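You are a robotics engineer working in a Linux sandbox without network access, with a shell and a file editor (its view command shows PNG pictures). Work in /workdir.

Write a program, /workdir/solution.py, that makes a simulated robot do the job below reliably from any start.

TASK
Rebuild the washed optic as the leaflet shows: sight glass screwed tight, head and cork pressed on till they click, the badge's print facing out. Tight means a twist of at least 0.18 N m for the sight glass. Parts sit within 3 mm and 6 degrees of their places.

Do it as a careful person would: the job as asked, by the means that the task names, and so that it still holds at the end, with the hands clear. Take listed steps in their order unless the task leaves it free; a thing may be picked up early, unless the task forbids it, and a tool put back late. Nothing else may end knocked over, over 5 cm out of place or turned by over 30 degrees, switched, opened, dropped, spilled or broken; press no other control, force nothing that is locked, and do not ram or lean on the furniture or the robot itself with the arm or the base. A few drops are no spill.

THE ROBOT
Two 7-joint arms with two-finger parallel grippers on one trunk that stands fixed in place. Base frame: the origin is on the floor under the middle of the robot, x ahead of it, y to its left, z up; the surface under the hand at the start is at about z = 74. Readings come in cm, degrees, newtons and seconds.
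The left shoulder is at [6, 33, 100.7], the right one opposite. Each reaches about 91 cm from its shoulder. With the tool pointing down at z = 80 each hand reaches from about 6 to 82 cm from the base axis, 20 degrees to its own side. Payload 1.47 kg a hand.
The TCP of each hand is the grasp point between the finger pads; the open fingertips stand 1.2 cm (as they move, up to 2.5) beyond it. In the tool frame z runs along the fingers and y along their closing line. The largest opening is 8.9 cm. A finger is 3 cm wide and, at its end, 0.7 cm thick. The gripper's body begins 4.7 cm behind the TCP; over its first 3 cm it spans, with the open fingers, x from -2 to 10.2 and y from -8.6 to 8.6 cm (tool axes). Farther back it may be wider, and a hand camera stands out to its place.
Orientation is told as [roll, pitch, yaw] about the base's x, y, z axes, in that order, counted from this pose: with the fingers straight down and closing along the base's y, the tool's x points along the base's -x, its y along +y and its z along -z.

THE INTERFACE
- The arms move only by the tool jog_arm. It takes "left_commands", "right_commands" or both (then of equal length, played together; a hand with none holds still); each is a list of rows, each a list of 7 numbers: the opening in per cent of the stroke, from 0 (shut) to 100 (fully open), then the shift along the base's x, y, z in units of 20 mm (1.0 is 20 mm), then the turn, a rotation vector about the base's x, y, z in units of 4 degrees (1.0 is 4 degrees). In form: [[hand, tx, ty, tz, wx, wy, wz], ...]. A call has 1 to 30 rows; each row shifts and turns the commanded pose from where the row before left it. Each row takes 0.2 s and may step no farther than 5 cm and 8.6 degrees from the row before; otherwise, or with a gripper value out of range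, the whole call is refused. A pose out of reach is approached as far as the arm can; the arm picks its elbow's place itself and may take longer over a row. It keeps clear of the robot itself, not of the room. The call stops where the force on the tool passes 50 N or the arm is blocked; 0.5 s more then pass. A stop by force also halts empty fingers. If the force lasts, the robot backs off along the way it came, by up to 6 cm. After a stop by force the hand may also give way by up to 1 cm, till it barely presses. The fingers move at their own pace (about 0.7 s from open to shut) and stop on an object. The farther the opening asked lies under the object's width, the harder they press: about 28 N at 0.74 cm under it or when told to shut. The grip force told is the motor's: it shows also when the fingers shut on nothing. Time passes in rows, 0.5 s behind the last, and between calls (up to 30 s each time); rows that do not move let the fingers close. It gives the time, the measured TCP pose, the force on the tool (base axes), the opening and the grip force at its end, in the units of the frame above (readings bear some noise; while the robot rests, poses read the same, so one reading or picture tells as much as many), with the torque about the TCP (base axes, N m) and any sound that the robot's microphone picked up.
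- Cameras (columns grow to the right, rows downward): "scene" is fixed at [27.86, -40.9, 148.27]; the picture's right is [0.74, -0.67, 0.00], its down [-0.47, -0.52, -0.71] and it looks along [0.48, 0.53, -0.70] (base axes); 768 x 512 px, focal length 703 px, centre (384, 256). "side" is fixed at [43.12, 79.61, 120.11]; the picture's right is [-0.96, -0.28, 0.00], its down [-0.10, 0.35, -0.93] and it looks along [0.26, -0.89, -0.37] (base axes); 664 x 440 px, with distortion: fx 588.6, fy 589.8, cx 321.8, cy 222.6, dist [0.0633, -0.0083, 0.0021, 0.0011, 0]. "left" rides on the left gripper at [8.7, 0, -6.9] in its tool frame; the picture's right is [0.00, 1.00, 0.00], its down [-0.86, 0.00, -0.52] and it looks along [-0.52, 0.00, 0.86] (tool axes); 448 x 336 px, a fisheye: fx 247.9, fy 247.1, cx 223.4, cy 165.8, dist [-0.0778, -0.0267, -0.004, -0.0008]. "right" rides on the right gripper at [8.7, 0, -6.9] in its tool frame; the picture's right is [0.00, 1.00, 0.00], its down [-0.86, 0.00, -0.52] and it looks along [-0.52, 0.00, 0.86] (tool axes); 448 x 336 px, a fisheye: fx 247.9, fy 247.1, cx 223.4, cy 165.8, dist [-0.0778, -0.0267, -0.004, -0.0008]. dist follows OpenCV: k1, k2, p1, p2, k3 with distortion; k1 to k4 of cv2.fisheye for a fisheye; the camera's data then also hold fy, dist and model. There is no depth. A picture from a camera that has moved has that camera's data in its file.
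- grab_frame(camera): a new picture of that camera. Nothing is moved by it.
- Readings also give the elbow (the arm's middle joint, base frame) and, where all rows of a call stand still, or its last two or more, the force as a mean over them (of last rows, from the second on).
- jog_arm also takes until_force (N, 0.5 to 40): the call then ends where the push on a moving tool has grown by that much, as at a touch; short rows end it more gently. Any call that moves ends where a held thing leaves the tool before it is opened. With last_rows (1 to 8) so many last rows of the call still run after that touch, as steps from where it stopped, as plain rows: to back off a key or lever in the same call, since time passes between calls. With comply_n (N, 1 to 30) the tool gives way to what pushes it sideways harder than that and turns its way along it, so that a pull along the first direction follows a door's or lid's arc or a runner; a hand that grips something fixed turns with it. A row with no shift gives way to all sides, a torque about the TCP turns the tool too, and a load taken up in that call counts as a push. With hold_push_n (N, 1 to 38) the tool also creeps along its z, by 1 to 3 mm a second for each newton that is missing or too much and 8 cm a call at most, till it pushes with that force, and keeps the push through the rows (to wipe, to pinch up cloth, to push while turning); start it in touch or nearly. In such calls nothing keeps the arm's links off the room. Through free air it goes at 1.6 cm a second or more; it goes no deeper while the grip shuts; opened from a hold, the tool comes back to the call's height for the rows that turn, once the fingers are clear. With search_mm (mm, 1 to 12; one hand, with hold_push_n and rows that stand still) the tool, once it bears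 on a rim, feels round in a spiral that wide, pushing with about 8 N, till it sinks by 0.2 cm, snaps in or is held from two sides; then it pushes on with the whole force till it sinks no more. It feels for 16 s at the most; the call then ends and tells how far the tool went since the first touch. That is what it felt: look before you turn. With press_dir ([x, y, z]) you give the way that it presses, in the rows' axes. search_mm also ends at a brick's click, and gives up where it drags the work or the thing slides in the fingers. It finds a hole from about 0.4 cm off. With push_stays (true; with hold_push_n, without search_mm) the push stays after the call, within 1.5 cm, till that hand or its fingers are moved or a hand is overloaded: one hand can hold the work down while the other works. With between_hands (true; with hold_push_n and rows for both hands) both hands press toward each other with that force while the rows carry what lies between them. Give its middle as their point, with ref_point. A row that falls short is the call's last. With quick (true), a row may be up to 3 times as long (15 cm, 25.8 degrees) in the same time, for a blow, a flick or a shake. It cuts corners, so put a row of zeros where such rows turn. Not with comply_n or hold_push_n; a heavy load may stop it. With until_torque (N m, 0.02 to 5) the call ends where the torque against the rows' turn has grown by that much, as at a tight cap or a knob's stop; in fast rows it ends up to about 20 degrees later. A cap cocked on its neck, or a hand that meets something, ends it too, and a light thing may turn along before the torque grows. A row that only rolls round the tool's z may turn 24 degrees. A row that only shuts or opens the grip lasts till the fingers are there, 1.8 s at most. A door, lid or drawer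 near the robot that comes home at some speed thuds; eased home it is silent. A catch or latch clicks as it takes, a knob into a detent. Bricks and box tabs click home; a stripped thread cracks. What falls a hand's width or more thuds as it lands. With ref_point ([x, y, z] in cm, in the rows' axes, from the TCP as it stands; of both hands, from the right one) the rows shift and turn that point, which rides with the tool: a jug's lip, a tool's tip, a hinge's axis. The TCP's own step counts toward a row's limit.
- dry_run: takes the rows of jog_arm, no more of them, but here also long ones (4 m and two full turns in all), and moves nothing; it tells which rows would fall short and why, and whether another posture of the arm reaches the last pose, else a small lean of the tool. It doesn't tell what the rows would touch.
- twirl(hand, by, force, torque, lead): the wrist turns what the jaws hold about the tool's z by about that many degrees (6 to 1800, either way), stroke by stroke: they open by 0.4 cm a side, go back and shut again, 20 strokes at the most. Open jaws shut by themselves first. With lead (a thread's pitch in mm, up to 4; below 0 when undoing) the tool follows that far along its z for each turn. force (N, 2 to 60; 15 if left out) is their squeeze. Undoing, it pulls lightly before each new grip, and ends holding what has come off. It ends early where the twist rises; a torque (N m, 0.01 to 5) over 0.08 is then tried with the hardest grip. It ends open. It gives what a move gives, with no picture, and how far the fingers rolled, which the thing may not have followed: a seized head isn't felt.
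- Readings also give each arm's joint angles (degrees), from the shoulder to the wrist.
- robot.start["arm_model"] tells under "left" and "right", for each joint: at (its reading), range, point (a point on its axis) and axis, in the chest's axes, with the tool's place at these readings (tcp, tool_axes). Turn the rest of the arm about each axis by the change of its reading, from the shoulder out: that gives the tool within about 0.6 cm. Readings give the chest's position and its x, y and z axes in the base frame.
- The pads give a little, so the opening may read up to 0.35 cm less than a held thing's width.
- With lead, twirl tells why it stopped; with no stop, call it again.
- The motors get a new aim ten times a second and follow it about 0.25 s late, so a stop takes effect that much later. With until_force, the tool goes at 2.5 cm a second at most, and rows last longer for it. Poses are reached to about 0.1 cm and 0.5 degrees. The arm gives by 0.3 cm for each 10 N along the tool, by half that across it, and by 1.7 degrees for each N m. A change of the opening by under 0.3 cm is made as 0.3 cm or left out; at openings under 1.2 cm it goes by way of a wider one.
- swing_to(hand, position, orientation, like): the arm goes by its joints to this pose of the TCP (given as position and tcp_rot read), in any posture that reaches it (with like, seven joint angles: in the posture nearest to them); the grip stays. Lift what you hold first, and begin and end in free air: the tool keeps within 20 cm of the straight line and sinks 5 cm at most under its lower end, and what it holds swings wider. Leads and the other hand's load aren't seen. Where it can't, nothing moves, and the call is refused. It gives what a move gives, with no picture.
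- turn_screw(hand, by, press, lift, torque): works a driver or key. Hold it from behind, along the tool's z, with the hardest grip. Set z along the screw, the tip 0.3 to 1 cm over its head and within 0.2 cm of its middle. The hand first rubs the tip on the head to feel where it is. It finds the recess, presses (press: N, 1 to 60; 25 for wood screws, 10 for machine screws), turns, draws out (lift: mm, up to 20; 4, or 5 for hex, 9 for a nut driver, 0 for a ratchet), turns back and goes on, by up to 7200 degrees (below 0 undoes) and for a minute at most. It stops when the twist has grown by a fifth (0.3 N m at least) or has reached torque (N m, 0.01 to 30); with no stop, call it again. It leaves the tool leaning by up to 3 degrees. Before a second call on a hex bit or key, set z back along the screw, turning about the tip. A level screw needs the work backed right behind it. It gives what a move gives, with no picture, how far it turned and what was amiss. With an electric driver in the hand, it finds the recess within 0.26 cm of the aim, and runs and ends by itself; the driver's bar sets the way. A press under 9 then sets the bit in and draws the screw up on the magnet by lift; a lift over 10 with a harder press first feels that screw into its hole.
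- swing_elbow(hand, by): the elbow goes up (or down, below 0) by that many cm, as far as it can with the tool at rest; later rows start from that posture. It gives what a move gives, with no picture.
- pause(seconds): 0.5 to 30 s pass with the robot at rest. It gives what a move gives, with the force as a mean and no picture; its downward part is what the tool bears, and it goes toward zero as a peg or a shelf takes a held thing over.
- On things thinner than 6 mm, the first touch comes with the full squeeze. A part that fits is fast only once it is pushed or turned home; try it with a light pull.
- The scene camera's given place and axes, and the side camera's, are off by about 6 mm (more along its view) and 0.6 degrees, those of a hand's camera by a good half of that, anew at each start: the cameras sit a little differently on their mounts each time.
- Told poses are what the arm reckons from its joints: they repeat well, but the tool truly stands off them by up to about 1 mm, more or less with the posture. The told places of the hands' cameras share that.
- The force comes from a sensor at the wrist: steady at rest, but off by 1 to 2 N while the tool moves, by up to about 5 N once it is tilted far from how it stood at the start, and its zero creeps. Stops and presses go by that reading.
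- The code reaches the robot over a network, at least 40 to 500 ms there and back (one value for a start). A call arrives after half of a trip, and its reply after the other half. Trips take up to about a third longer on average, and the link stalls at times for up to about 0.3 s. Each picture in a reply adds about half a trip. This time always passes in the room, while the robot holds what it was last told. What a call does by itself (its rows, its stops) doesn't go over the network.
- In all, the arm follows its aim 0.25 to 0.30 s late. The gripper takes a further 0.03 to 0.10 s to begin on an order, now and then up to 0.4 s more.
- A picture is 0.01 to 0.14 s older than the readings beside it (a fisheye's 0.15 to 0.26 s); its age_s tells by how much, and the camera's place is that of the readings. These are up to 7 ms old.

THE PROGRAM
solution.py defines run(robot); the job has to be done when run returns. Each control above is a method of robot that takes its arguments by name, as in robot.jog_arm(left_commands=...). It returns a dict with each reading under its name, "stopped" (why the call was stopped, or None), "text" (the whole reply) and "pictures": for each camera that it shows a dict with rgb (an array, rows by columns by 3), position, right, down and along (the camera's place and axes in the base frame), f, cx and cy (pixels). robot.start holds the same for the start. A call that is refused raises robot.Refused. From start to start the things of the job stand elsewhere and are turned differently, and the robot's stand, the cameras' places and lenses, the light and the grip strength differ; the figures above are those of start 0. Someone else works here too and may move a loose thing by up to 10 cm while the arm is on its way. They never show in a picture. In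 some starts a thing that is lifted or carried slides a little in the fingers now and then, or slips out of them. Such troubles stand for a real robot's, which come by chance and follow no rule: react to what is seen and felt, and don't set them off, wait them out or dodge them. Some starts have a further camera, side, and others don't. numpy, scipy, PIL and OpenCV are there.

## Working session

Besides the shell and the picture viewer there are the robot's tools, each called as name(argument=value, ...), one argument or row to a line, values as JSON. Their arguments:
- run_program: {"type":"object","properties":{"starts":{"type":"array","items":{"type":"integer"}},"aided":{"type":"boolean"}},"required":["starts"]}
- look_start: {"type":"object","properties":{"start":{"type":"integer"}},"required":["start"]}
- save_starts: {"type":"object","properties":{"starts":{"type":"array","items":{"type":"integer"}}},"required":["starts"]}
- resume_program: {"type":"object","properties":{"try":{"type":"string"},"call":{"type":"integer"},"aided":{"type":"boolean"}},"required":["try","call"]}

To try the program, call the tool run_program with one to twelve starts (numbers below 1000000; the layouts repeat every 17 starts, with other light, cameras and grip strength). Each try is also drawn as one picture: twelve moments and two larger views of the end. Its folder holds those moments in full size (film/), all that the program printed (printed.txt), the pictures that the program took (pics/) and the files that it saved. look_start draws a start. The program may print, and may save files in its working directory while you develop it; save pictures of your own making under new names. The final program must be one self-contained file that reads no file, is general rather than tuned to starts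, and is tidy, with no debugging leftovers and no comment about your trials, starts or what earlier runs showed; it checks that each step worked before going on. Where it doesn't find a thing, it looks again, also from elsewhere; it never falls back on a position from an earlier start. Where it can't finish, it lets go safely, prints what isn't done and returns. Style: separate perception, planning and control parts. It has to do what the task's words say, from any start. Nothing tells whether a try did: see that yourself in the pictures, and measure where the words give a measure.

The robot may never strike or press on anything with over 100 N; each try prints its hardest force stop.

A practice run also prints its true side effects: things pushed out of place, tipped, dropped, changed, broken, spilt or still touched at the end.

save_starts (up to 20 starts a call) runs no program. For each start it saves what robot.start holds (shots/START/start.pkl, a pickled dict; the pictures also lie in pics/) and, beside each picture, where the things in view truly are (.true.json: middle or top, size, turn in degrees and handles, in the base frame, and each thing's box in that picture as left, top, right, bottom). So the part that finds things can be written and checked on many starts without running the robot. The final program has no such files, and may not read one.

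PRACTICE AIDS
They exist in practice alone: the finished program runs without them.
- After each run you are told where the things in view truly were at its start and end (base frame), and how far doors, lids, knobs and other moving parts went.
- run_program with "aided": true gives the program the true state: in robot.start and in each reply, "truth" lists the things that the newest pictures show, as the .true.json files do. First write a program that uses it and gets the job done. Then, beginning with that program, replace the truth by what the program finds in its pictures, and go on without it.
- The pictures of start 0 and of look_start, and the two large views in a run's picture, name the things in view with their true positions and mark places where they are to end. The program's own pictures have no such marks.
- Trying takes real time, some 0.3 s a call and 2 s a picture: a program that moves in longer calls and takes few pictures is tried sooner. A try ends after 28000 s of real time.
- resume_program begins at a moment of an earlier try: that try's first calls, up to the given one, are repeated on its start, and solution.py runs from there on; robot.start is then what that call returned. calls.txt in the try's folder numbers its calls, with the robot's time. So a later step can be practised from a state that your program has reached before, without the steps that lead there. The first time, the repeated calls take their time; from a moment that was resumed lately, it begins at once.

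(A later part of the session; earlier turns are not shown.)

View /workdir/v/a.png

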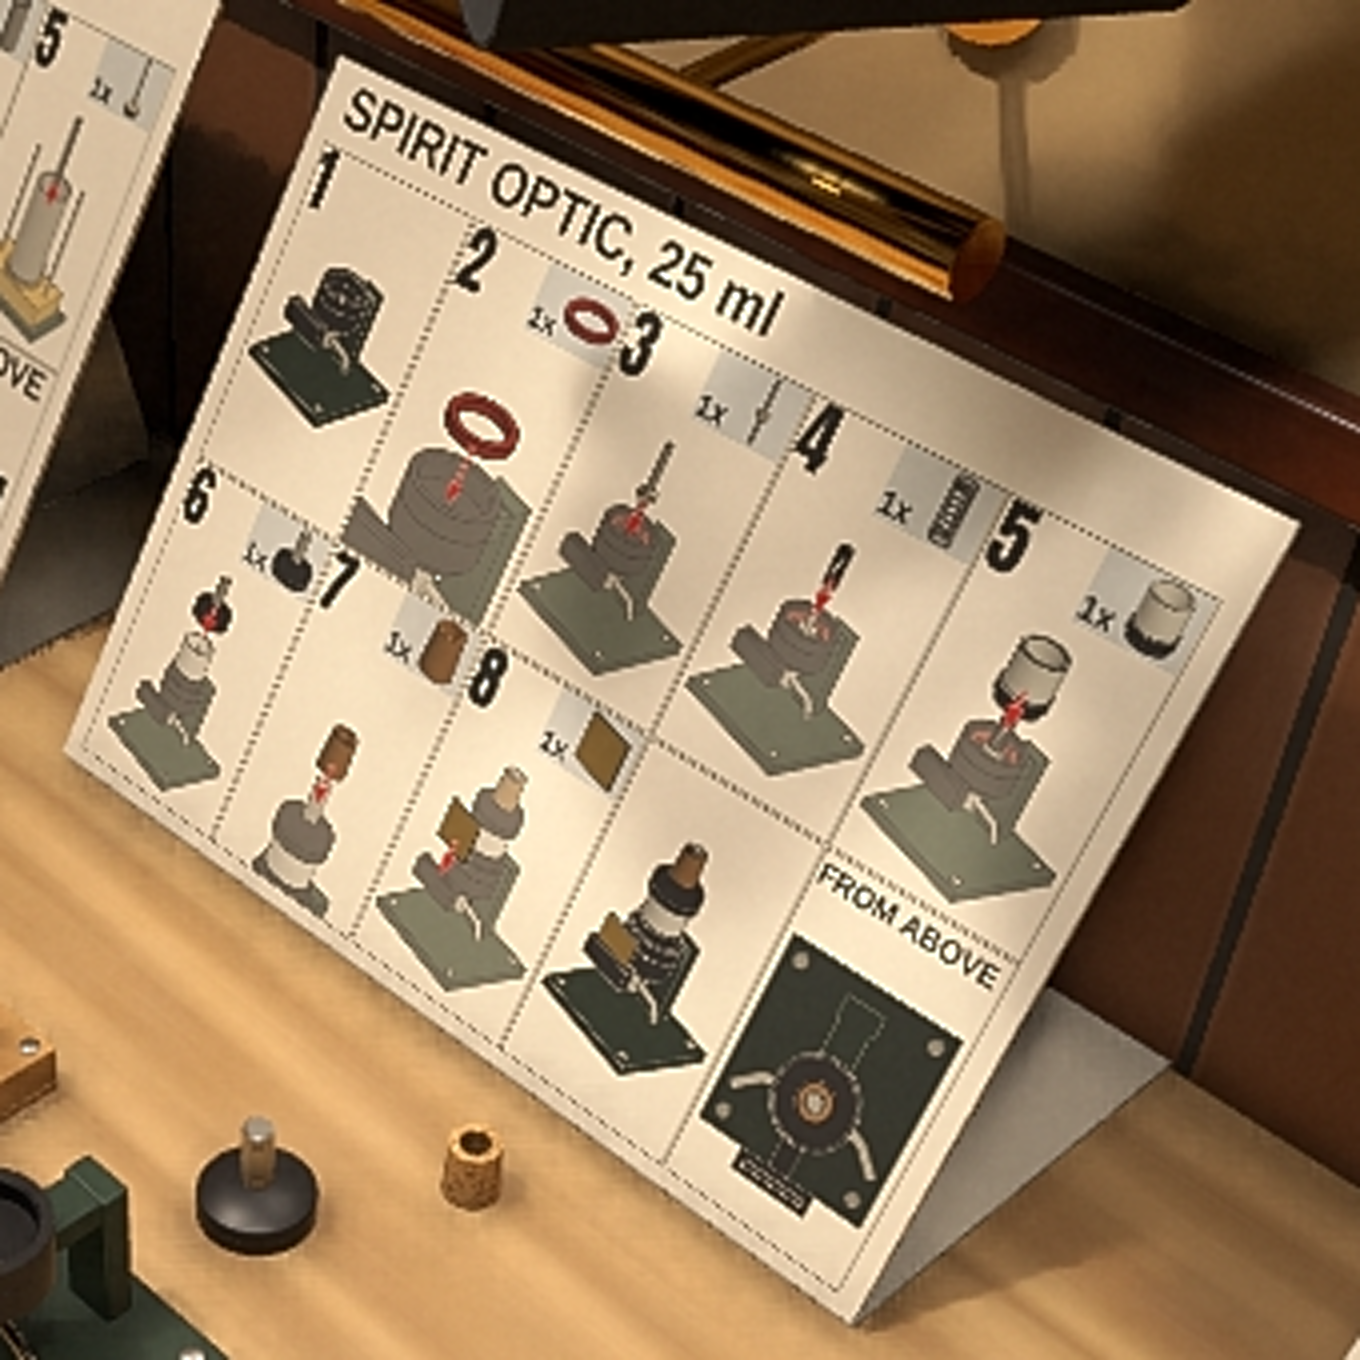

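View /workdir/v/b.png

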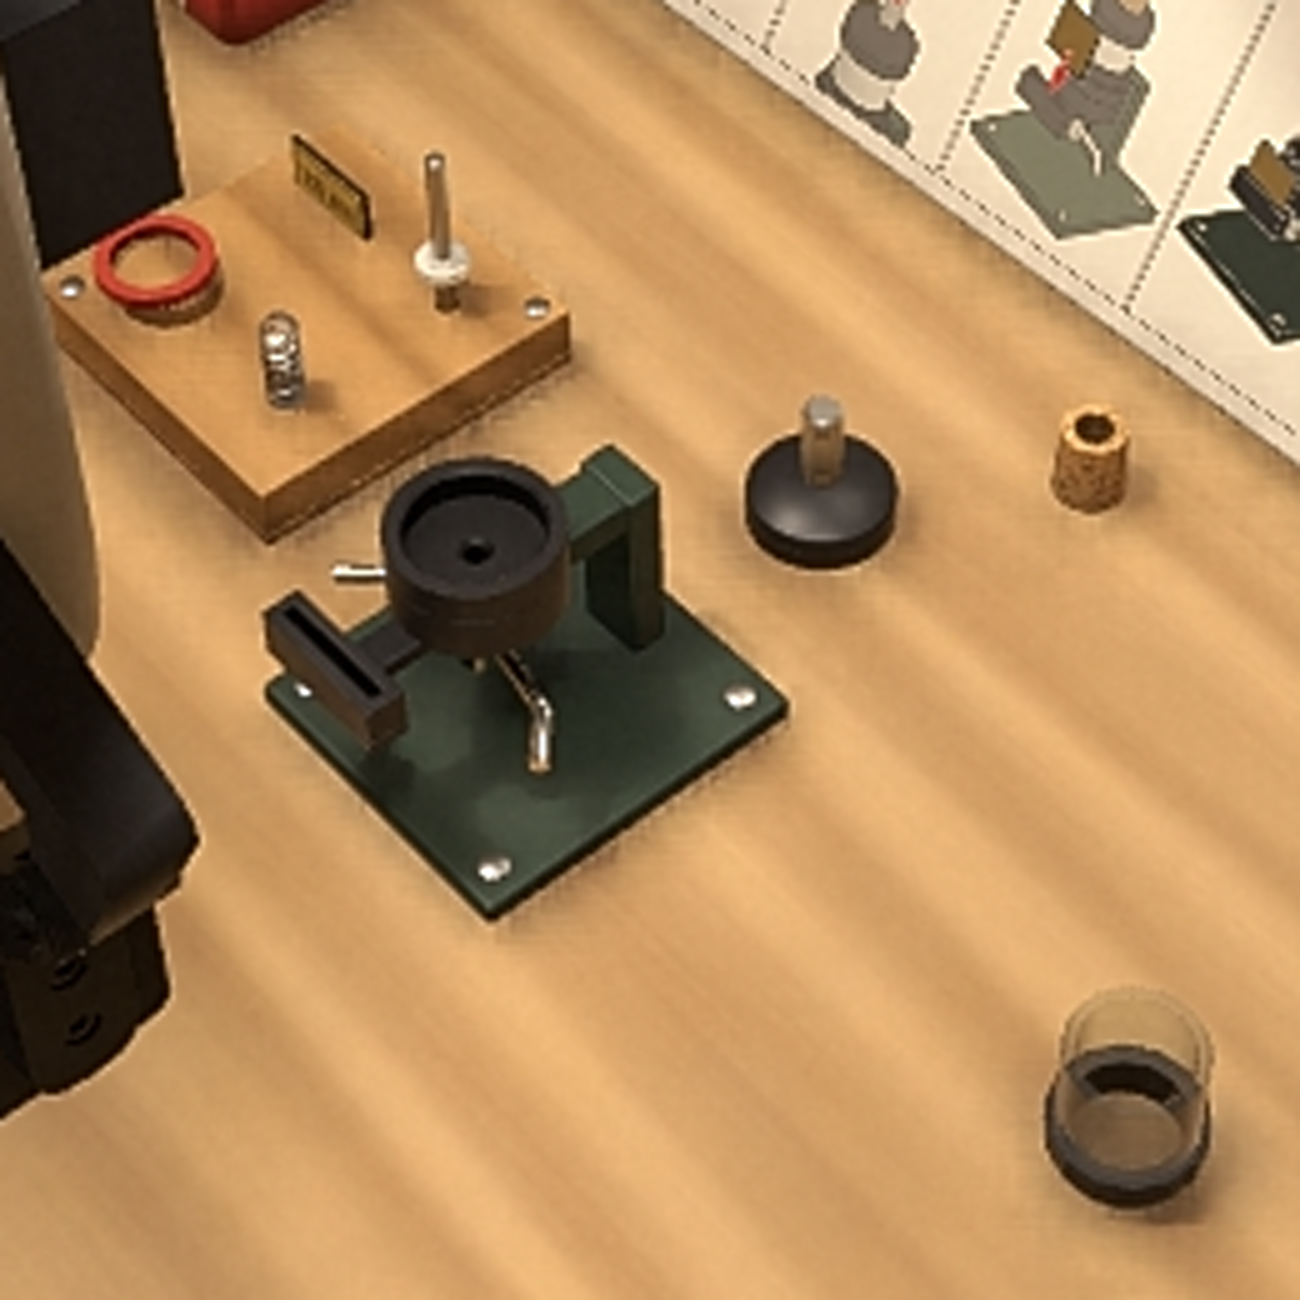

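```bash
cd /workdir; cat > tools.py <<'E'
import pickle,cv2,numpy as np,json
def load(s): return pickle.load(open(f'shots/{s}/start.pkl','rb'))
def mosaic(ims,cols):
    h=max(i.shape[0] for i in ims); w=max(i.shape[1] for i in ims)
    rows=(len(ims)+cols-1)//cols
    M=np.zeros((rows*h,cols*w,3),np.uint8)
    for k,i in enumerate(ims):
        if i.ndim==2: i=cv2.cvtColor(i,cv2.COLOR_GRAY2BGR)
        M[k//cols*h:k//cols*h+i.shape[0],k%cols*w:k%cols*w+i.shape[1]]=i
    return M
def lab(i,t):
    i=np.ascontiguousarray(i); cv2.putText(i,str(t),(4,18),0,0.6,(0,255,0),2); return i
E
python -c "
from tools import *
cv2.imwrite('v/a.png',mosaic([lab(load(s)['pictures']['scene']['rgb'][:,:,::-1],s) for s in range(1,7)],2))
cv2.imwrite('v/b.png',mosaic([lab(load(s)['pictures']['scene']['rgb'][:,:,::-1],s) for s in range(7,13)],2))
for s in range(17):
  d=load(s); print(s,d['left_position'],d['left_tcp_rot'],d['right_position'],d['right_tcp_rot'],d['chest position'],list(d['pictures']),d['pictures']['left']['f'],d['pictures']['left']['rgb'].shape,d['pictures']['left']['dist'],d['pictures']['right']['f'],d['pictures']['scene']['f'])
print({k:v for k,v in d['pictures']['left'].items() if k!='rgb'})
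"
```

```text
0 [38.01, 26.39, 106.2] [0.0, 0.0, 0.1] [37.39, -11.67, 112.22] [0.0, 0.0, 0.1] [-0.01, -0.01, 100.71] ['scene', 'right', 'left', 'side'] 247.9 (336, 448, 3) [-0.0778 -0.0267 -0.004  -0.0008] 247.9 703.4
1 [40.46, 22.48, 104.24] [0.1, -0.1, 0.0] [45.18, -10.03, 101.75] [-0.1, 0.1, 0.0] [-0.02, -0.01, 100.68] ['scene', 'right', 'left', 'side'] 247.9 (336, 448, 3) [-0.0778 -0.0267 -0.004  -0.0008] 247.9 703.4
2 [34.98, 17.61, 110.71] [0.1, 0.1, 0.1] [42.95, -17.26, 106.17] [0.0, 0.0, 0.1] [0.0, 0.01, 100.68] ['scene', 'right', 'left', 'side'] 247.9 (336, 448, 3) [-0.0778 -0.0267 -0.004  -0.0008] 247.9 703.4
3 [41.69, 20.1, 107.86] [0.0, 0.0, 0.0] [37.17, -12.15, 111.86] [0.0, 0.1, 0.1] [-0.01, -0.0, 100.69] ['scene', 'right', 'left', 'side'] 247.9 (336, 448, 3) [-0.0778 -0.0267 -0.004  -0.0008] 247.9 703.4
4 [35.6, 16.42, 110.23] [0.2, -0.1, 0.0] [35.99, -15.3, 110.03] [0.0, 0.0, 0.1] [0.02, -0.0, 100.69] ['scene', 'right', 'left', 'side'] 247.9 (336, 448, 3) [-0.0778 -0.0267 -0.004  -0.0008] 247.9 703.4
5 [41.09, 21.4, 105.55] [0.0, -0.1, 0.0] [44.26, -13.54, 103.01] [0.0, 0.0, 0.0] [-0.01, 0.01, 100.71] ['scene', 'right', 'left', 'side'] 247.9 (336, 448, 3) [-0.0778 -0.0267 -0.004  -0.0008] 247.9 703.4
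6 [45.4, 30.92, 102.47] [0.0, 0.0, 0.0] [48.8, -7.69, 108.14] [0.0, 0.0, 0.1] [0.02, 0.01, 100.71] ['scene', 'right', 'left', 'side'] 247.9 (336, 448, 3) [-0.0778 -0.0267 -0.004  -0.0008] 247.9 703.4
7 [39.74, 23.67, 110.18] [0.0, 0.1, 0.0] [43.15, -16.75, 105.31] [0.0, -0.1, 0.0] [-0.01, -0.01, 100.69] ['scene', 'right', 'left', 'side'] 247.9 (336, 448, 3) [-0.0778 -0.0267 -0.004  -0.0008] 247.9 703.4
8 [35.93, 15.48, 108.87] [0.0, 0.0, 0.0] [40.64, -22.14, 106.85] [0.0, -0.1, 0.0] [0.01, 0.01, 100.71] ['scene', 'right', 'left', 'side'] 247.9 (336, 448, 3) [-0.0778 -0.0267 -0.004  -0.0008] 247.9 703.4
9 [42.94, 17.29, 103.79] [0.0, 0.0, 0.1] [41.77, -19.75, 103.61] [0.0, 0.0, 0.2] [0.01, 0.03, 100.7] ['scene', 'right', 'left', 'side'] 247.9 (336, 448, 3) [-0.0778 -0.0267 -0.004  -0.0008] 247.9 703.4
10 [49.37, 34.67, 102.01] [0.0, -0.1, 0.1] [43.71, -15.26, 105.09] [0.0, -0.1, 0.0] [-0.0, -0.0, 100.69] ['scene', 'right', 'left', 'side'] 247.9 (336, 448, 3) [-0.0778 -0.0267 -0.004  -0.0008] 247.9 703.4
11 [40.49, 22.46, 106.38] [0.0, 0.0, 0.1] [38.03, -9.27, 110.42] [0.0, 0.0, 0.0] [-0.0, 0.0, 100.69] ['scene', 'right', 'left', 'side'] 247.9 (336, 448, 3) [-0.0778 -0.0267 -0.004  -0.0008] 247.9 703.4
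12 [34.44, 18.64, 111.44] [0.0, 0.0, 0.0] [41.86, -19.78, 107.26] [0.2, 0.0, 0.0] [0.01, -0.01, 100.68] ['scene', 'right', 'left', 'side'] 247.9 (336, 448, 3) [-0.0778 -0.0267 -0.004  -0.0008] 247.9 703.4
13 [40.21, 22.89, 108.2] [0.0, 0.0, 0.0] [37.89, -9.93, 111.76] [-0.2, 0.0, -0.2] [0.0, -0.0, 100.69] ['scene', 'right', 'left', 'side'] 247.9 (336, 448, 3) [-0.0778 -0.0267 -0.004  -0.0008] 247.9 703.4
14 [34.01, 19.48, 110.94] [0.0, -0.1, 0.0] [35.47, -16.48, 111.09] [0.0, 0.0, 0.1] [-0.01, -0.0, 100.7] ['scene', 'right', 'left', 'side'] 247.9 (336, 448, 3) [-0.0778 -0.0267 -0.004  -0.0008] 247.9 703.4
15 [33.23, 62.32, 111.95] [0.0, 0.1, 0.0] [35.78, -15.8, 109.84] [-0.1, 0.1, 0.0] [-0.01, -0.01, 100.69] ['scene', 'right', 'left', 'side'] 247.9 (336, 448, 3) [-0.0778 -0.0267 -0.004  -0.0008] 247.9 703.4
16 [38.26, 8.6, 109.69] [0.0, -0.1, 0.2] [42.16, -19.13, 105.09] [-0.1, -0.1, 0.1] [-0.01, 0.01, 100.71] ['scene', 'right', 'left', 'side'] 247.9 (336, 448, 3) [-0.0778 -0.0267 -0.004  -0.0008] 247.9 703.4
{'position': array([ 29.67,   8.73, 116.58]), 'right': array([-2.5e-03,  1.0e+00, -9.0e-04]), 'down': array([0.8544, 0.0026, 0.5196]), 'along': array([ 5.196e-01,  5.000e-04, -8.544e-01]), 'f': 247.9, 'cx': 223.4, 'cy': 165.8, 'fy': 247.1, 'dist': array([-0.0778, -0.0267, -0.004 , -0.0008]), 'model': 'fisheye', 'age_s': 0.222}
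```

View /workdir/v/a.png

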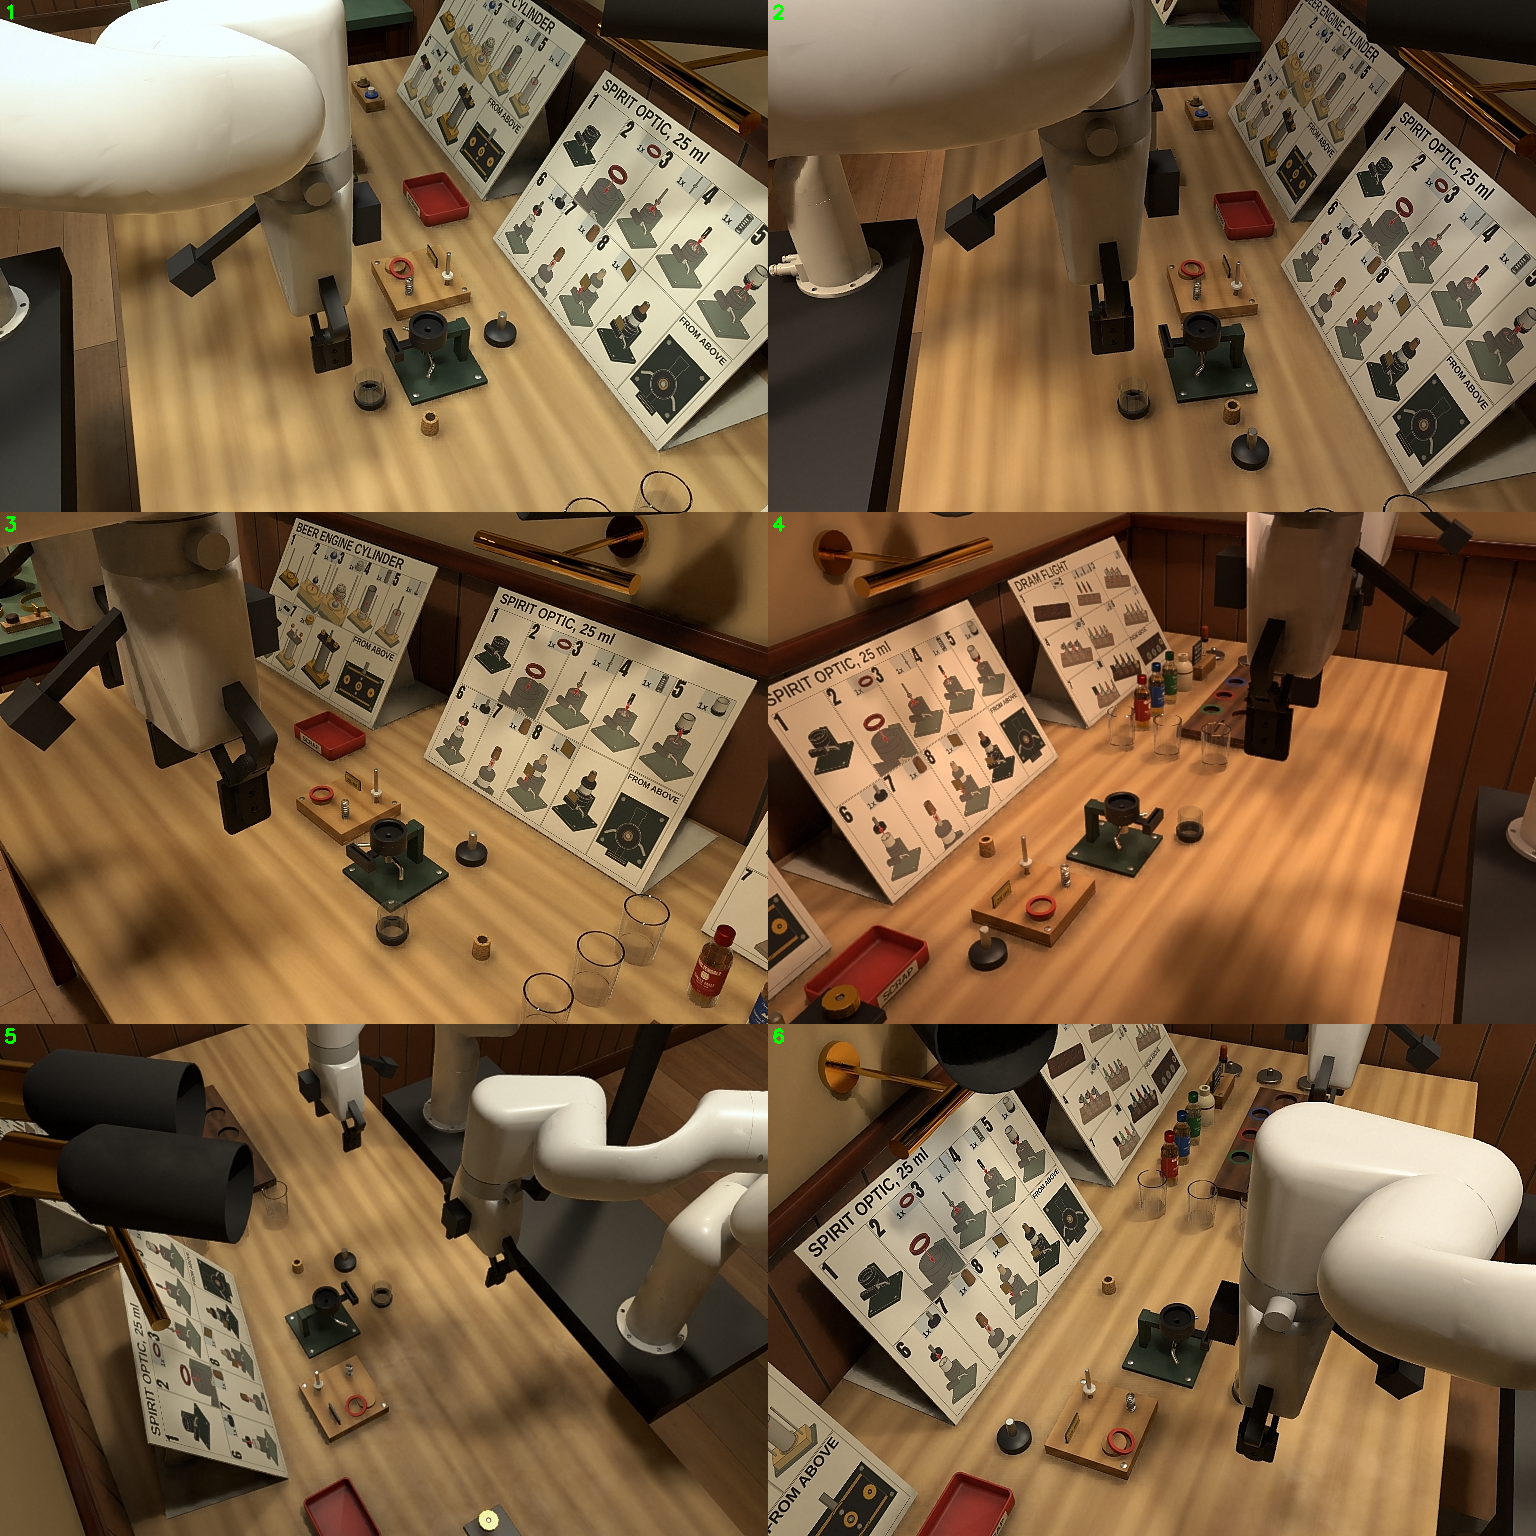

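View /workdir/v/b.png

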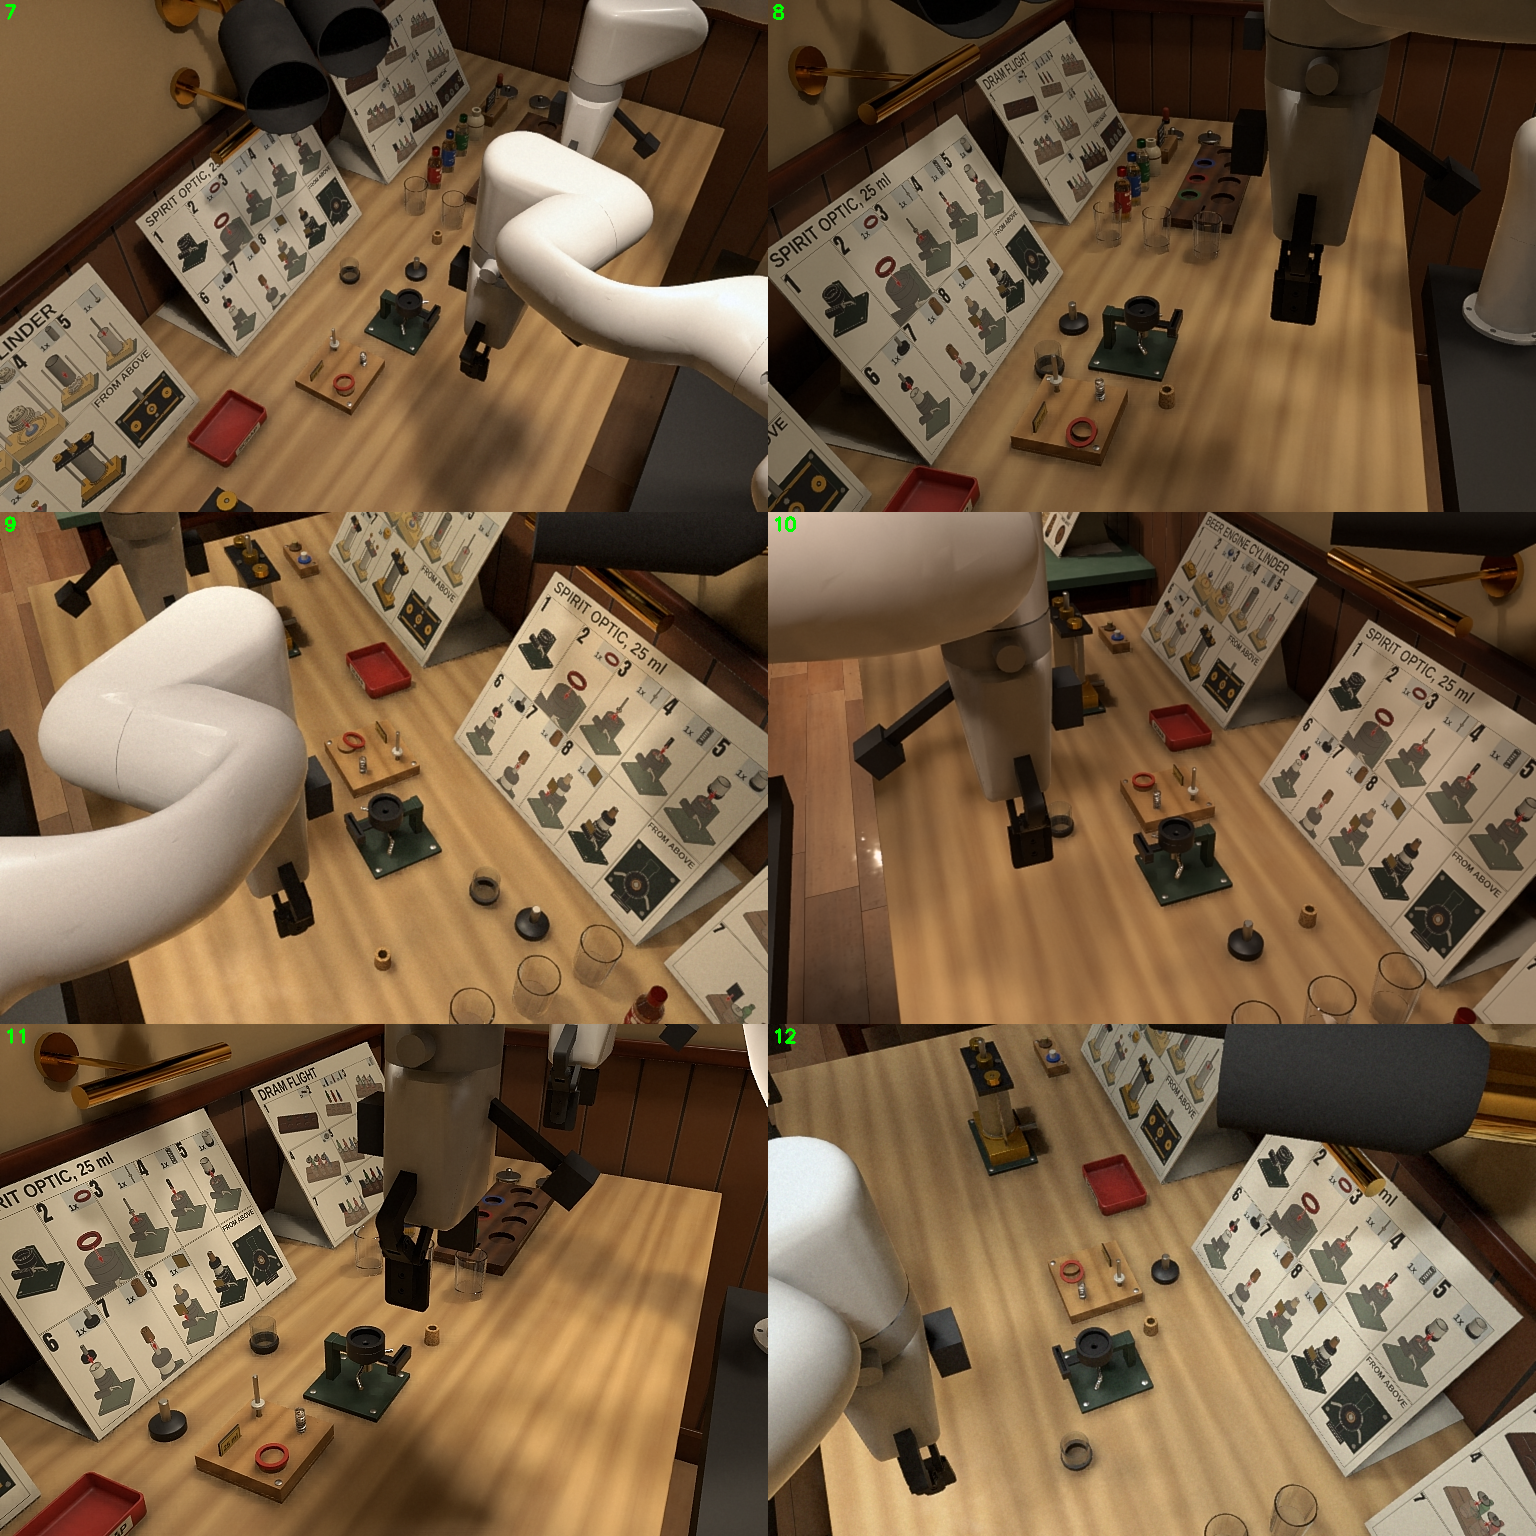

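```bash
cd /workdir; cat > exlib.py <<'E'
import numpy as np, pickle, cv2
from scipy.spatial.transform import Rotation as Rot
R0=np.diag([-1.,1,-1])
def rpy(r): return Rot.from_euler('xyz',r,degrees=True).as_matrix()@R0
def ori(yaw=0,lean=0,leandir=None):
    a=np.radians(yaw if leandir is None else leandir)
    return Rot.from_rotvec(np.radians(lean)*np.array([np.sin(a),-np.cos(a),0])).as_matrix()@Rot.from_euler('z',yaw,degrees=True).as_matrix()@R0
class A:
    def __init__(s,robot,side):
        s.r=robot;s.side=side;s.g=None;s.upd(robot.start);s.g=min(100,s.w/8.9*100);s.n=0
    def upd(s,d):
        s.d=d;s.p=np.array(d[s.side+'_position']);s.R=rpy(d[s.side+'_tcp_rot']);s.w=d[s.side+'_width'];s.f=np.array(d[s.side+'_force'])
    def rows(s,p,R,g,step,astep=7):
        dp=np.array(p,float)-s.p;dr=Rot.from_matrix(R@s.R.T).as_rotvec(degrees=True)
        n=int(max(1,np.ceil(np.linalg.norm(dp)/step),np.ceil(np.linalg.norm(dr)/astep)))
        return [[g,*(dp/n/2),*(dr/n/4)] for _ in range(n)]
    def jog(s,rows,**k):
        d=s.r.jog_arm(**{s.side+'_commands':[[float(v) for v in r] for r in rows]},**k);s.upd(d);return d
    def go(s,p,R=None,g=None,step=3,**k):
        if R is None:R=s.R
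        if g is not None:s.g=g
        rows=s.rows(p,R,s.g,step)
        for i in range(0,len(rows),30):
            d=s.jog(rows[i:i+30],**k)
            if d['stopped']:break
        s.say('go',np.round(p,2))
        return d
    def say(s,*a):
        d=s.d;print(*a,'->',s.p,d[s.side+'_tcp_rot'],'F',s.f,'w',s.w,'gf',d[s.side+'_grasp_force'],'stop',d['stopped'],'t',d['time_s'],{k:v for k,v in d.items() if 'sound' in k})
    def grip(s,w,n=1):
        s.g=w/8.9*100;d=s.jog([[s.g,0,0,0,0,0,0]]*n);s.say('grip',w);return d
    def snap(s,cam=None,tag=''):
        cam=cam or s.side
        d=s.r.grab_frame(camera=cam)
        rec=dict(pic=d['pictures'][cam],p=s.p,R=s.R,w=s.w,truth=d.get('truth'),j=s.d[s.side+'_joint angles'])
        pickle.dump(rec,open(f'{s.side[0]}{s.n:03d}_{cam}{tag}.pkl','wb'));s.n+=1
        return d
def thing(d,name):
    t=d['truth']
    if isinstance(t,dict):t=t['things']
    return [x for x in t if x['name']==name][0]
E
cat > ex.py <<'E'
def run(robot):
    print(robot.start['truth'])
    L=A(robot,'left')
    sp=np.array(thing(robot.start,'coil spring')['centre'])
    d=L.go([50,15,106],ori(0)); print(d['text']); print(d.keys())
    d=L.snap(); print(d['text'],d.keys())
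    L.go([60,15,100],ori(0));L.snap()
    L.go([64,9,92],ori(0));L.snap()
    L.go([64,9,86],ori(0));L.snap()
    L.go([64,9,88],ori(-45));L.snap()
    L.go([64,9,88],ori(-90));L.snap()
    L.go([64,9,88],ori(45));L.snap()
    L.go([64,9,88],ori(90));L.snap()
    L.go([66,20,88],ori(90));L.snap()
    L.go([66,23,86],ori(0));L.snap()
    L.go([64,26,82],ori(0));L.snap()
    L.go([64,26,88],ori(0));
    L.go([66,23,86],ori(-90));L.snap()
    L.go([66,23,95],ori(0));
    L.go([66,15,92],ori(0,30));L.snap()
    L.go([74,8,86],ori(-20,30));L.snap()
    L.go([60,-8,88],ori(-40,0));L.snap()
    L.go([63,-10,83],ori(-40,10));L.snap()
    L.go([60,0,100],ori(0,0))
    print(robot.dry_run(left_commands=[[100,10,2,-10,0,0,0]])['text'])
E
cat exlib.py ex.py > solution.py
```

```text
(no output)
```

run_program(
  starts=[0],
  aided=true,
)

```text
start 0: the program ran to its end; ended at 38 s after 36 calls; force stops 0; side effects: none; picture: runs/002_start0/film.png
truly, at the start (base frame, cm): sealing ring middle [63.5, 26.2, 77.2], turned 91.0 degrees; valve spindle middle [69.5, 20.0, 78.3], turned 90.0 degrees; coil spring middle [63.7, 20.0, 77.7], turned 90.0 degrees; measure badge middle [69.5, 25.6, 76.2], turned -90.0 degrees; sight glass middle [65.2, -12.3, 76.1], turned -94.0 degrees; optic head middle [73.6, 8.0, 76.2], turned -17.0 degrees; cork sleeve middle [80.1, 3.7, 75.2], turned 122.0 degrees; thumb nut middle [62.0, 55.0, 91.2], turned -90.0 degrees; tasting glass middle [58.0, -20.5, 77.5], turned 90.0 degrees; top cover middle [62.0, 60.0, 90.5], turned -90.0 degrees
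truly, at the end (base frame, cm): sealing ring middle [63.5, 26.2, 77.2], turned 91.0 degrees; valve spindle middle [69.5, 20.0, 78.3], turned 90.0 degrees; coil spring middle [63.7, 20.0, 77.7], turned 90.0 degrees; measure badge middle [69.5, 25.6, 76.2], turned -90.0 degrees; sight glass middle [65.2, -12.3, 76.1], turned -94.0 degrees; optic head middle [73.6, 8.0, 76.2], turned -17.0 degrees; cork sleeve middle [80.1, 3.7, 75.2], turned 122.0 degrees; tasting glass middle [58.0, -20.5, 77.5], turned 90.0 degrees; tasting glass middle [66.8, -20.5, 77.5], turned 90.0 degrees; tasting glass middle [75.6, -20.5, 77.5], turned 90.0 degrees; red miniature middle [75.5, -29.0, 79.3], turned -90.0 degrees; leaflet middle [94.4, 11.4, 87.3], turned -89.0 degrees; blue miniature middle [75.5, -35.6, 79.3], turned -90.0 degrees
t_torque', 'left_width', 'left_grasp_force', 'left_joint angles', 'left_elbow', 'right_position', 'right_tcp_rot', 'right_force', 'right_wrist_torque', 'right_width', 'right_grasp_force', 'right_joint angles', 'right_elbow', "left joints allow a turn about the tool's z of", 'chest position', 'chest axes', 'truth', 'pictures'])
taken dict_keys(['stopped', 'text', 'taken', 'truth', 'pictures'])
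go [ 60  15 100] -> [59.94 14.96 99.92] [0.0, 0.2, 0.0] F [0.2 0.  0.3] w 8.89 gf 0.1 stop None t 3.5 {}
go [64  9 92] -> [63.98  9.08 91.96] [0.1, -0.3, 0.1] F [ 0.3  0.4 -0.1] w 8.89 gf 0.1 stop None t 5.1 {}
go [64  9 86] -> [63.99  8.99 86.04] [-0.3, -0.1, 0.0] F [0.  0.1 0. ] w 8.89 gf 0.0 stop None t 6.4 {}
go [64  9 88] -> [64.04  8.95 88.03] [0.0, 0.3, -45.5] F [ 0.1  0.2 -0.3] w 8.89 gf 0.1 stop None t 8.6 {}
go [64  9 88] -> [64.02  9.12 88.01] [0.0, 0.1, -52.0] F [ 0.6  0.4 -0.1] w 8.89 gf 0.1 stop None t 10.0 {}
go [64  9 88] -> [63.99  8.96 87.93] [0.2, 0.2, 45.5] F [ 0.7  0.2 -0.4] w 8.89 gf 0.0 stop None t 13.6 {}
go [64  9 88] -> [64.07  8.97 88.12] [0.1, -0.3, 89.7] F [-0.1  0.3  0. ] w 8.89 gf 0.1 stop None t 15.9 {}
go [66 20 88] -> [65.95 19.97 87.98] [-0.1, 0.0, 90.1] F [0.2 0.  0.3] w 8.89 gf 0.1 stop None t 18.2 {}
go [66 23 86] -> [65.95 22.96 86.02] [-0.1, 0.0, 0.0] F [ 0.3 -0.1  0.4] w 8.89 gf 0.0 stop None t 21.7 {}
go [64 26 82] -> [64.02 25.98 81.99] [-0.1, 0.0, 0.1] F [0.3 0.1 0. ] w 8.89 gf 0.1 stop None t 23.1 {}
go [64 26 88] -> [64.  26.1 88. ] [-0.1, 0.0, 0.1] F [ 0.2  0.1 -0.1] w 8.89 gf 0.1 stop None t 25.3 {}
go [66 23 86] -> [64.9  24.71 87.09] [0.2, -0.1, -41.7] F [-0.1  0.2  0.3] w 8.89 gf 0.1 stop None t 27.4 {}
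go [66 23 95] -> [65.92 22.89 95.  ] [-0.3, 0.1, 0.1] F [ 0.1  0.4 -0.2] w 8.89 gf 0.0 stop None t 29.4 {}
go [66 15 92] -> [65.97 14.96 91.93] [0.7, -30.0, -0.2] F [0.9 0.2 0.1] w 8.89 gf 0.0 stop None t 31.2 {}
go [74  8 86] -> [74.07  8.05 86.05] [0.0, -29.8, -20.1] F [0.8 0.8 0. ] w 8.89 gf 0.0 stop None t 33.0 {}
go [60 -8 88] -> [62.74 -4.87 87.59] [0.7, -5.9, -36.1] F [ 0.1 -0.7 -0.1] w 8.89 gf 0.1 stop None t 35.3 {}
go [ 63 -10  83] -> [62.69 -5.06 87.37] [0.5, -6.4, -36.0] F [0.3 0.3 0.4] w 8.89 gf 0.2 stop None t 36.3 {}
go [ 60   0 100] -> [ 5.996e+01 -7.000e-02  9.997e+01] [-0.1, 0.1, -0.4] F [0.4 0.1 0. ] w 8.89 gf 0.1 stop None t 38.3 {}
left hand would fall short: row 1 (row 1: joint 1 at its end (1 is at the shoulder); short by 26.6 cm and 0.0 degrees; no clear posture reaches the last pose from here)
```

```bash
cd /workdir; ls runs/002_start0 runs/002_start0/*/; head -c 4500 runs/002_start0/printed.txt; cat runs/002_start0/calls.txt | head -20; python -c "
from tools import *
import glob
fs=sorted(glob.glob('runs/002_start0/**/l0*.pkl',recursive=True))
ims=[lab(cv2.resize(pickle.load(open(f,'rb'))['pic']['rgb'][:,:,::-1],None,fx=1.6,fy=1.6,interpolation=cv2.INTER_CUBIC),f[-14:]) for f in fs]
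cv2.imwrite('v/a.png',mosaic(ims[:6],2));cv2.imwrite('v/b.png',mosaic(ims[6:12],2));cv2.imwrite('v/c.png',mosaic(ims[12:],2))
"
```

```text
runs/002_start0:
calls.txt
film
film.png
l000_left.pkl
l001_left.pkl
l002_left.pkl
l003_left.pkl
l004_left.pkl
l005_left.pkl
l006_left.pkl
l007_left.pkl
l008_left.pkl
l009_left.pkl
l010_left.pkl
l011_left.pkl
l012_left.pkl
l013_left.pkl
l014_left.pkl
l015_left.pkl
pics
printed.txt
solution.py

runs/002_start0/film/:
00_0s.png
01_5s.png
02_5s.png
03_10s.png
04_16s.png
05_22s.png
06_22s.png
07_27s.png
08_33s.png
09_38s.png
10_38s.png
11_38s.png

runs/002_start0/pics/:
000_left.json
000_left.png
000_right.json
000_right.png
000_scene.json
000_scene.png
000_side.json
000_side.png
002_left.json
002_left.png
004_left.json
004_left.png
007_left.json
007_left.png
009_left.json
009_left.png
011_left.json
011_left.png
013_left.json
013_left.png
016_left.json
016_left.png
019_left.json
019_left.png
021_left.json
021_left.png
024_left.json
024_left.png
026_left.json
026_left.png
030_left.json
030_left.png
033_left.json
033_left.png
036_left.json
036_left.png
038_left.json
038_left.png
040_left.json
040_left.png
[{'name': 'sealing ring', 'centre': [63.5, 26.2, 77.2], 'size': [3.6, 3.6, 0.5], 'yaw': 91.0, 'tilt': 0, 'foot_top_z': [77.0, 77.5]}, {'name': 'valve spindle', 'centre': [69.5, 20.0, 78.3], 'size': [1.6, 1.6, 7.6], 'yaw': 90.0, 'tilt': 0, 'foot_top_z': [74.5, 82.1]}, {'name': 'coil spring', 'centre': [63.7, 20.0, 77.7], 'size': [1.2, 1.2, 3.0], 'yaw': 90.0, 'tilt': 0, 'foot_top_z': [76.2, 79.2]}, {'name': 'measure badge', 'centre': [69.5, 25.6, 76.2], 'size': [3.6, 0.3, 3.4], 'yaw': -90.0, 'tilt': 0, 'foot_top_z': [74.5, 77.9]}, {'name': 'sight glass', 'centre': [65.2, -12.3, 76.1], 'size': [4.1, 4.1, 4.2], 'yaw': -94.0, 'tilt': 0, 'foot_top_z':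 [74.0, 78.2]}, {'name': 'optic head', 'centre': [73.6, 8.0, 76.2], 'size': [4.4, 4.4, 4.4], 'yaw': -17.0, 'tilt': 0, 'foot_top_z': [74.0, 78.4]}, {'name': 'cork sleeve', 'centre': [80.1, 3.7, 75.2], 'size': [2.2, 2.1, 2.4], 'yaw': 122.0, 'tilt': 0, 'foot_top_z': [74.0, 76.4]}, {'name': 'thumb nut', 'centre': [62.0, 55.0, 91.2], 'size': [2.6, 2.6, 1.4], 'yaw': -90.0, 'tilt': 0, 'foot_top_z': [90.5, 91.9]}, {'name': 'tasting glass', 'centre': [58.0, -20.5, 77.5], 'size': [5.0, 5.0, 7.0], 'yaw': 90.0, 'tilt': 0, 'foot_top_z': [74.0, 81.0]}, {'name': 'top cover', 'centre': [62.0, 60.0, 90.5], 'size': [12.6, 5.8, 3.2], 'yaw': -90.0, 'tilt': 0, 'foot_top_z': [88.9, 92.1]}]
go [ 50  15 106] -> [ 50.11  14.96 106.08] [0.1, 0.1, 0.1] F [0.7 0.3 0.1] w 8.89 gf 0.0 stop None t 1.8 {}
time_s: 1.8
left_position: [50.11, 14.96, 106.08]
left_tcp_rot: [0.1, 0.1, 0.1]
left_force: [0.7, 0.3, 0.1]
left_wrist_torque: [-0.04, 0.1, 0.0]
left_width: 8.89
left_grasp_force: 0.0
left_joint angles: [116.8, -18.9, -83.1, 101.4, -18.9, 81.6, -142.8]
left_elbow: [14.71, 38.59, 128.6]
right_position: [37.4, -11.67, 112.22]
right_tcp_rot: [0.1, 0.0, 0.1]
right_force: [0.2, 0.0, 0.0]
right_wrist_torque: [0.0, 0.03, -0.01]
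right_width: 8.89
right_grasp_force: 0.1
right_joint angles: [54.9, -19.1, -16.5, 109.8, -5.3, 88.5, -140.7]
right_elbow: [4.39, -37.79, 130.01]
left joints allow a turn about the tool's z of: [60.0, -330.0]
chest position: [0.0, -0.01, 100.71]
chest axes: [[1.0, 0.0, -0.0001], [0.0, 1.0, 0.0], [0.0001, 0.0, 1.0]]
dict_keys(['stopped', 'text', 'time_s', 'left_position', 'left_tcp_rot', 'left_force', 'left_wrist_torque', 'left_width', 'left_grasp_force', 'left_joint angles', 'left_elbow', 'right_position', 'right_tcp_rot', 'right_force', 'right_wrist_torque', 'right_width', 'right_grasp_force', 'right_joint angles', 'right_elbow', "left joints allow a turn about the tool's z of", 'chest position', 'chest axes', 'truth', 'pictures'])
taken dict_keys(['stopped', 'text', 'taken', 'truth', 'pictures'])
go [ 60  15 100] -> [59.94 14.96 99.92] [0.0, 0.2, 0.0] F [0.2 0.  0.3] w 8.89 gf 0.1 stop None t 3.5 {}
go [64  9 92] -> [63.98  9.08 91.96] [0.1, -0.3, 0.1] F [ 0.3  0.4 -0.1] w 8.89 gf 0.1 stop None t 5.1 {}
go [64  9 86] -> [63.99  8.99 86.04] [-0.3, -0.1, 0.0] F [0.  0.1 0. ] w 8.89 gf 0.0 stop None t 6.4 {}
go [64  9 88] -> [64.04  8.95 88.03] [0.0, 0.3, -45.5] F [ 0.1  0.2 -0.3] w 8.89 gf 0.1 stop None t 8.6 {}
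go [64  9 88] -> [64.02  9.12 88.01] [0.0, 0.1, -52.0] F [ 0.6  0.4 -0.1] w 8.89 gf 0.1 stop None t 10.0 {}
go [64  9 88] -> [63.99  8.96 87.93] [0.2, 0.2, 45.5] F [ 0.7  0.2 -0.4] w 8.89 gf 0.0 stop None t 13.6 {}
go [64  9 88] -> [64.07  8.97 88.12] [0.1, -0.3, 89.7] F [-0.1  0.3  0. ] w 8.89 gf 0.1 stop None t 15.9 {}
go [66 20 88] -> [65.95 19.97 87.98] [-0.1, 0.0, 90.1] F [0.2 0.  0.3] w 8.89 gf 0.1 stop None t 18.2 {}
go [66 23 86] -> [65.95 22.96 86.02] [-0.1, 0.0, 0.0] F [ 0.3 -0.1  0.4] w 8.89 gf 0.0 stop None t 21.7 {}
go [64 26 82] -> [64.02 25.98 81.99] [-0.1, 0.0, 0.1] F [0.3 0.1 0. ] w 8.89 gf 0.1 stop None t 23.1 {}
go [64 26 88] -> [64.  26.1 88. ] [-0.1, 0.0, 0.1] F [ 0.2  0.1 -0.1] w 8.89 gf 0.1 stop None t 25.3 {}
go [66 23 86] -> [64.9  24.71 87.09] [0.2, -0.1, -41.7] F [-0.1  0.2  0.3] w 8.89 gf 0.1 stop None t 27.4 {}
go [66 23 95] -> [65.92 22.89 95.  ] [-0.3, 0.1, 0.1] F [ 0.1  0.4 -0.2] w 8.89 gf 0.0 stop None t 29.4 {}
go [66 15 92] -> [65.97 14.96 91.93] [0.7, -30.0, -0.2] F [0.9 0.2 0.1] w 8.89 gf 0.0 stop None t 31.2 {}
go [74  8 86] -> [74.07  8.05 86.05] [0.0, -29.8, -20.1] F [0.8 0.8 0. ] w 8.89 gf 0.0 stop None t 33.0 {}
go [60 -8 88] -> [62.74 -4.87 87.59] [0.7, -5.9, -36.1] F [ 0.1 -0.7 -0.1] w 8.89 gf 0.1 stop None t 35.3 {}
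go [ 63 -10  83] -> [62.69 -5.06 87.37] [0.5, -6.4, -36.0] F [0.3 0.3 0.4] w 8.89 gf 0.2 stop None t 36.3 {}
go [ 60   0 100]1 1.8 s jog_arm
2 1.9 s grab_frame
3 3.5 s jog_arm
4 3.6 s grab_frame
5 5.1 s jog_arm
6 5.2 s grab_frame
7 6.4 s jog_arm
8 6.5 s grab_frame
9 8.6 s jog_arm
10 8.7 s grab_frame
11 10.0 s jog_arm
12 10.1 s grab_frame
13 13.6 s jog_arm
14 13.7 s grab_frame
15 15.9 s jog_arm
16 16.0 s grab_frame
17 18.2 s jog_arm
18 18.4 s grab_frame
19 21.7 s jog_arm
20 21.8 s grab_frame
```

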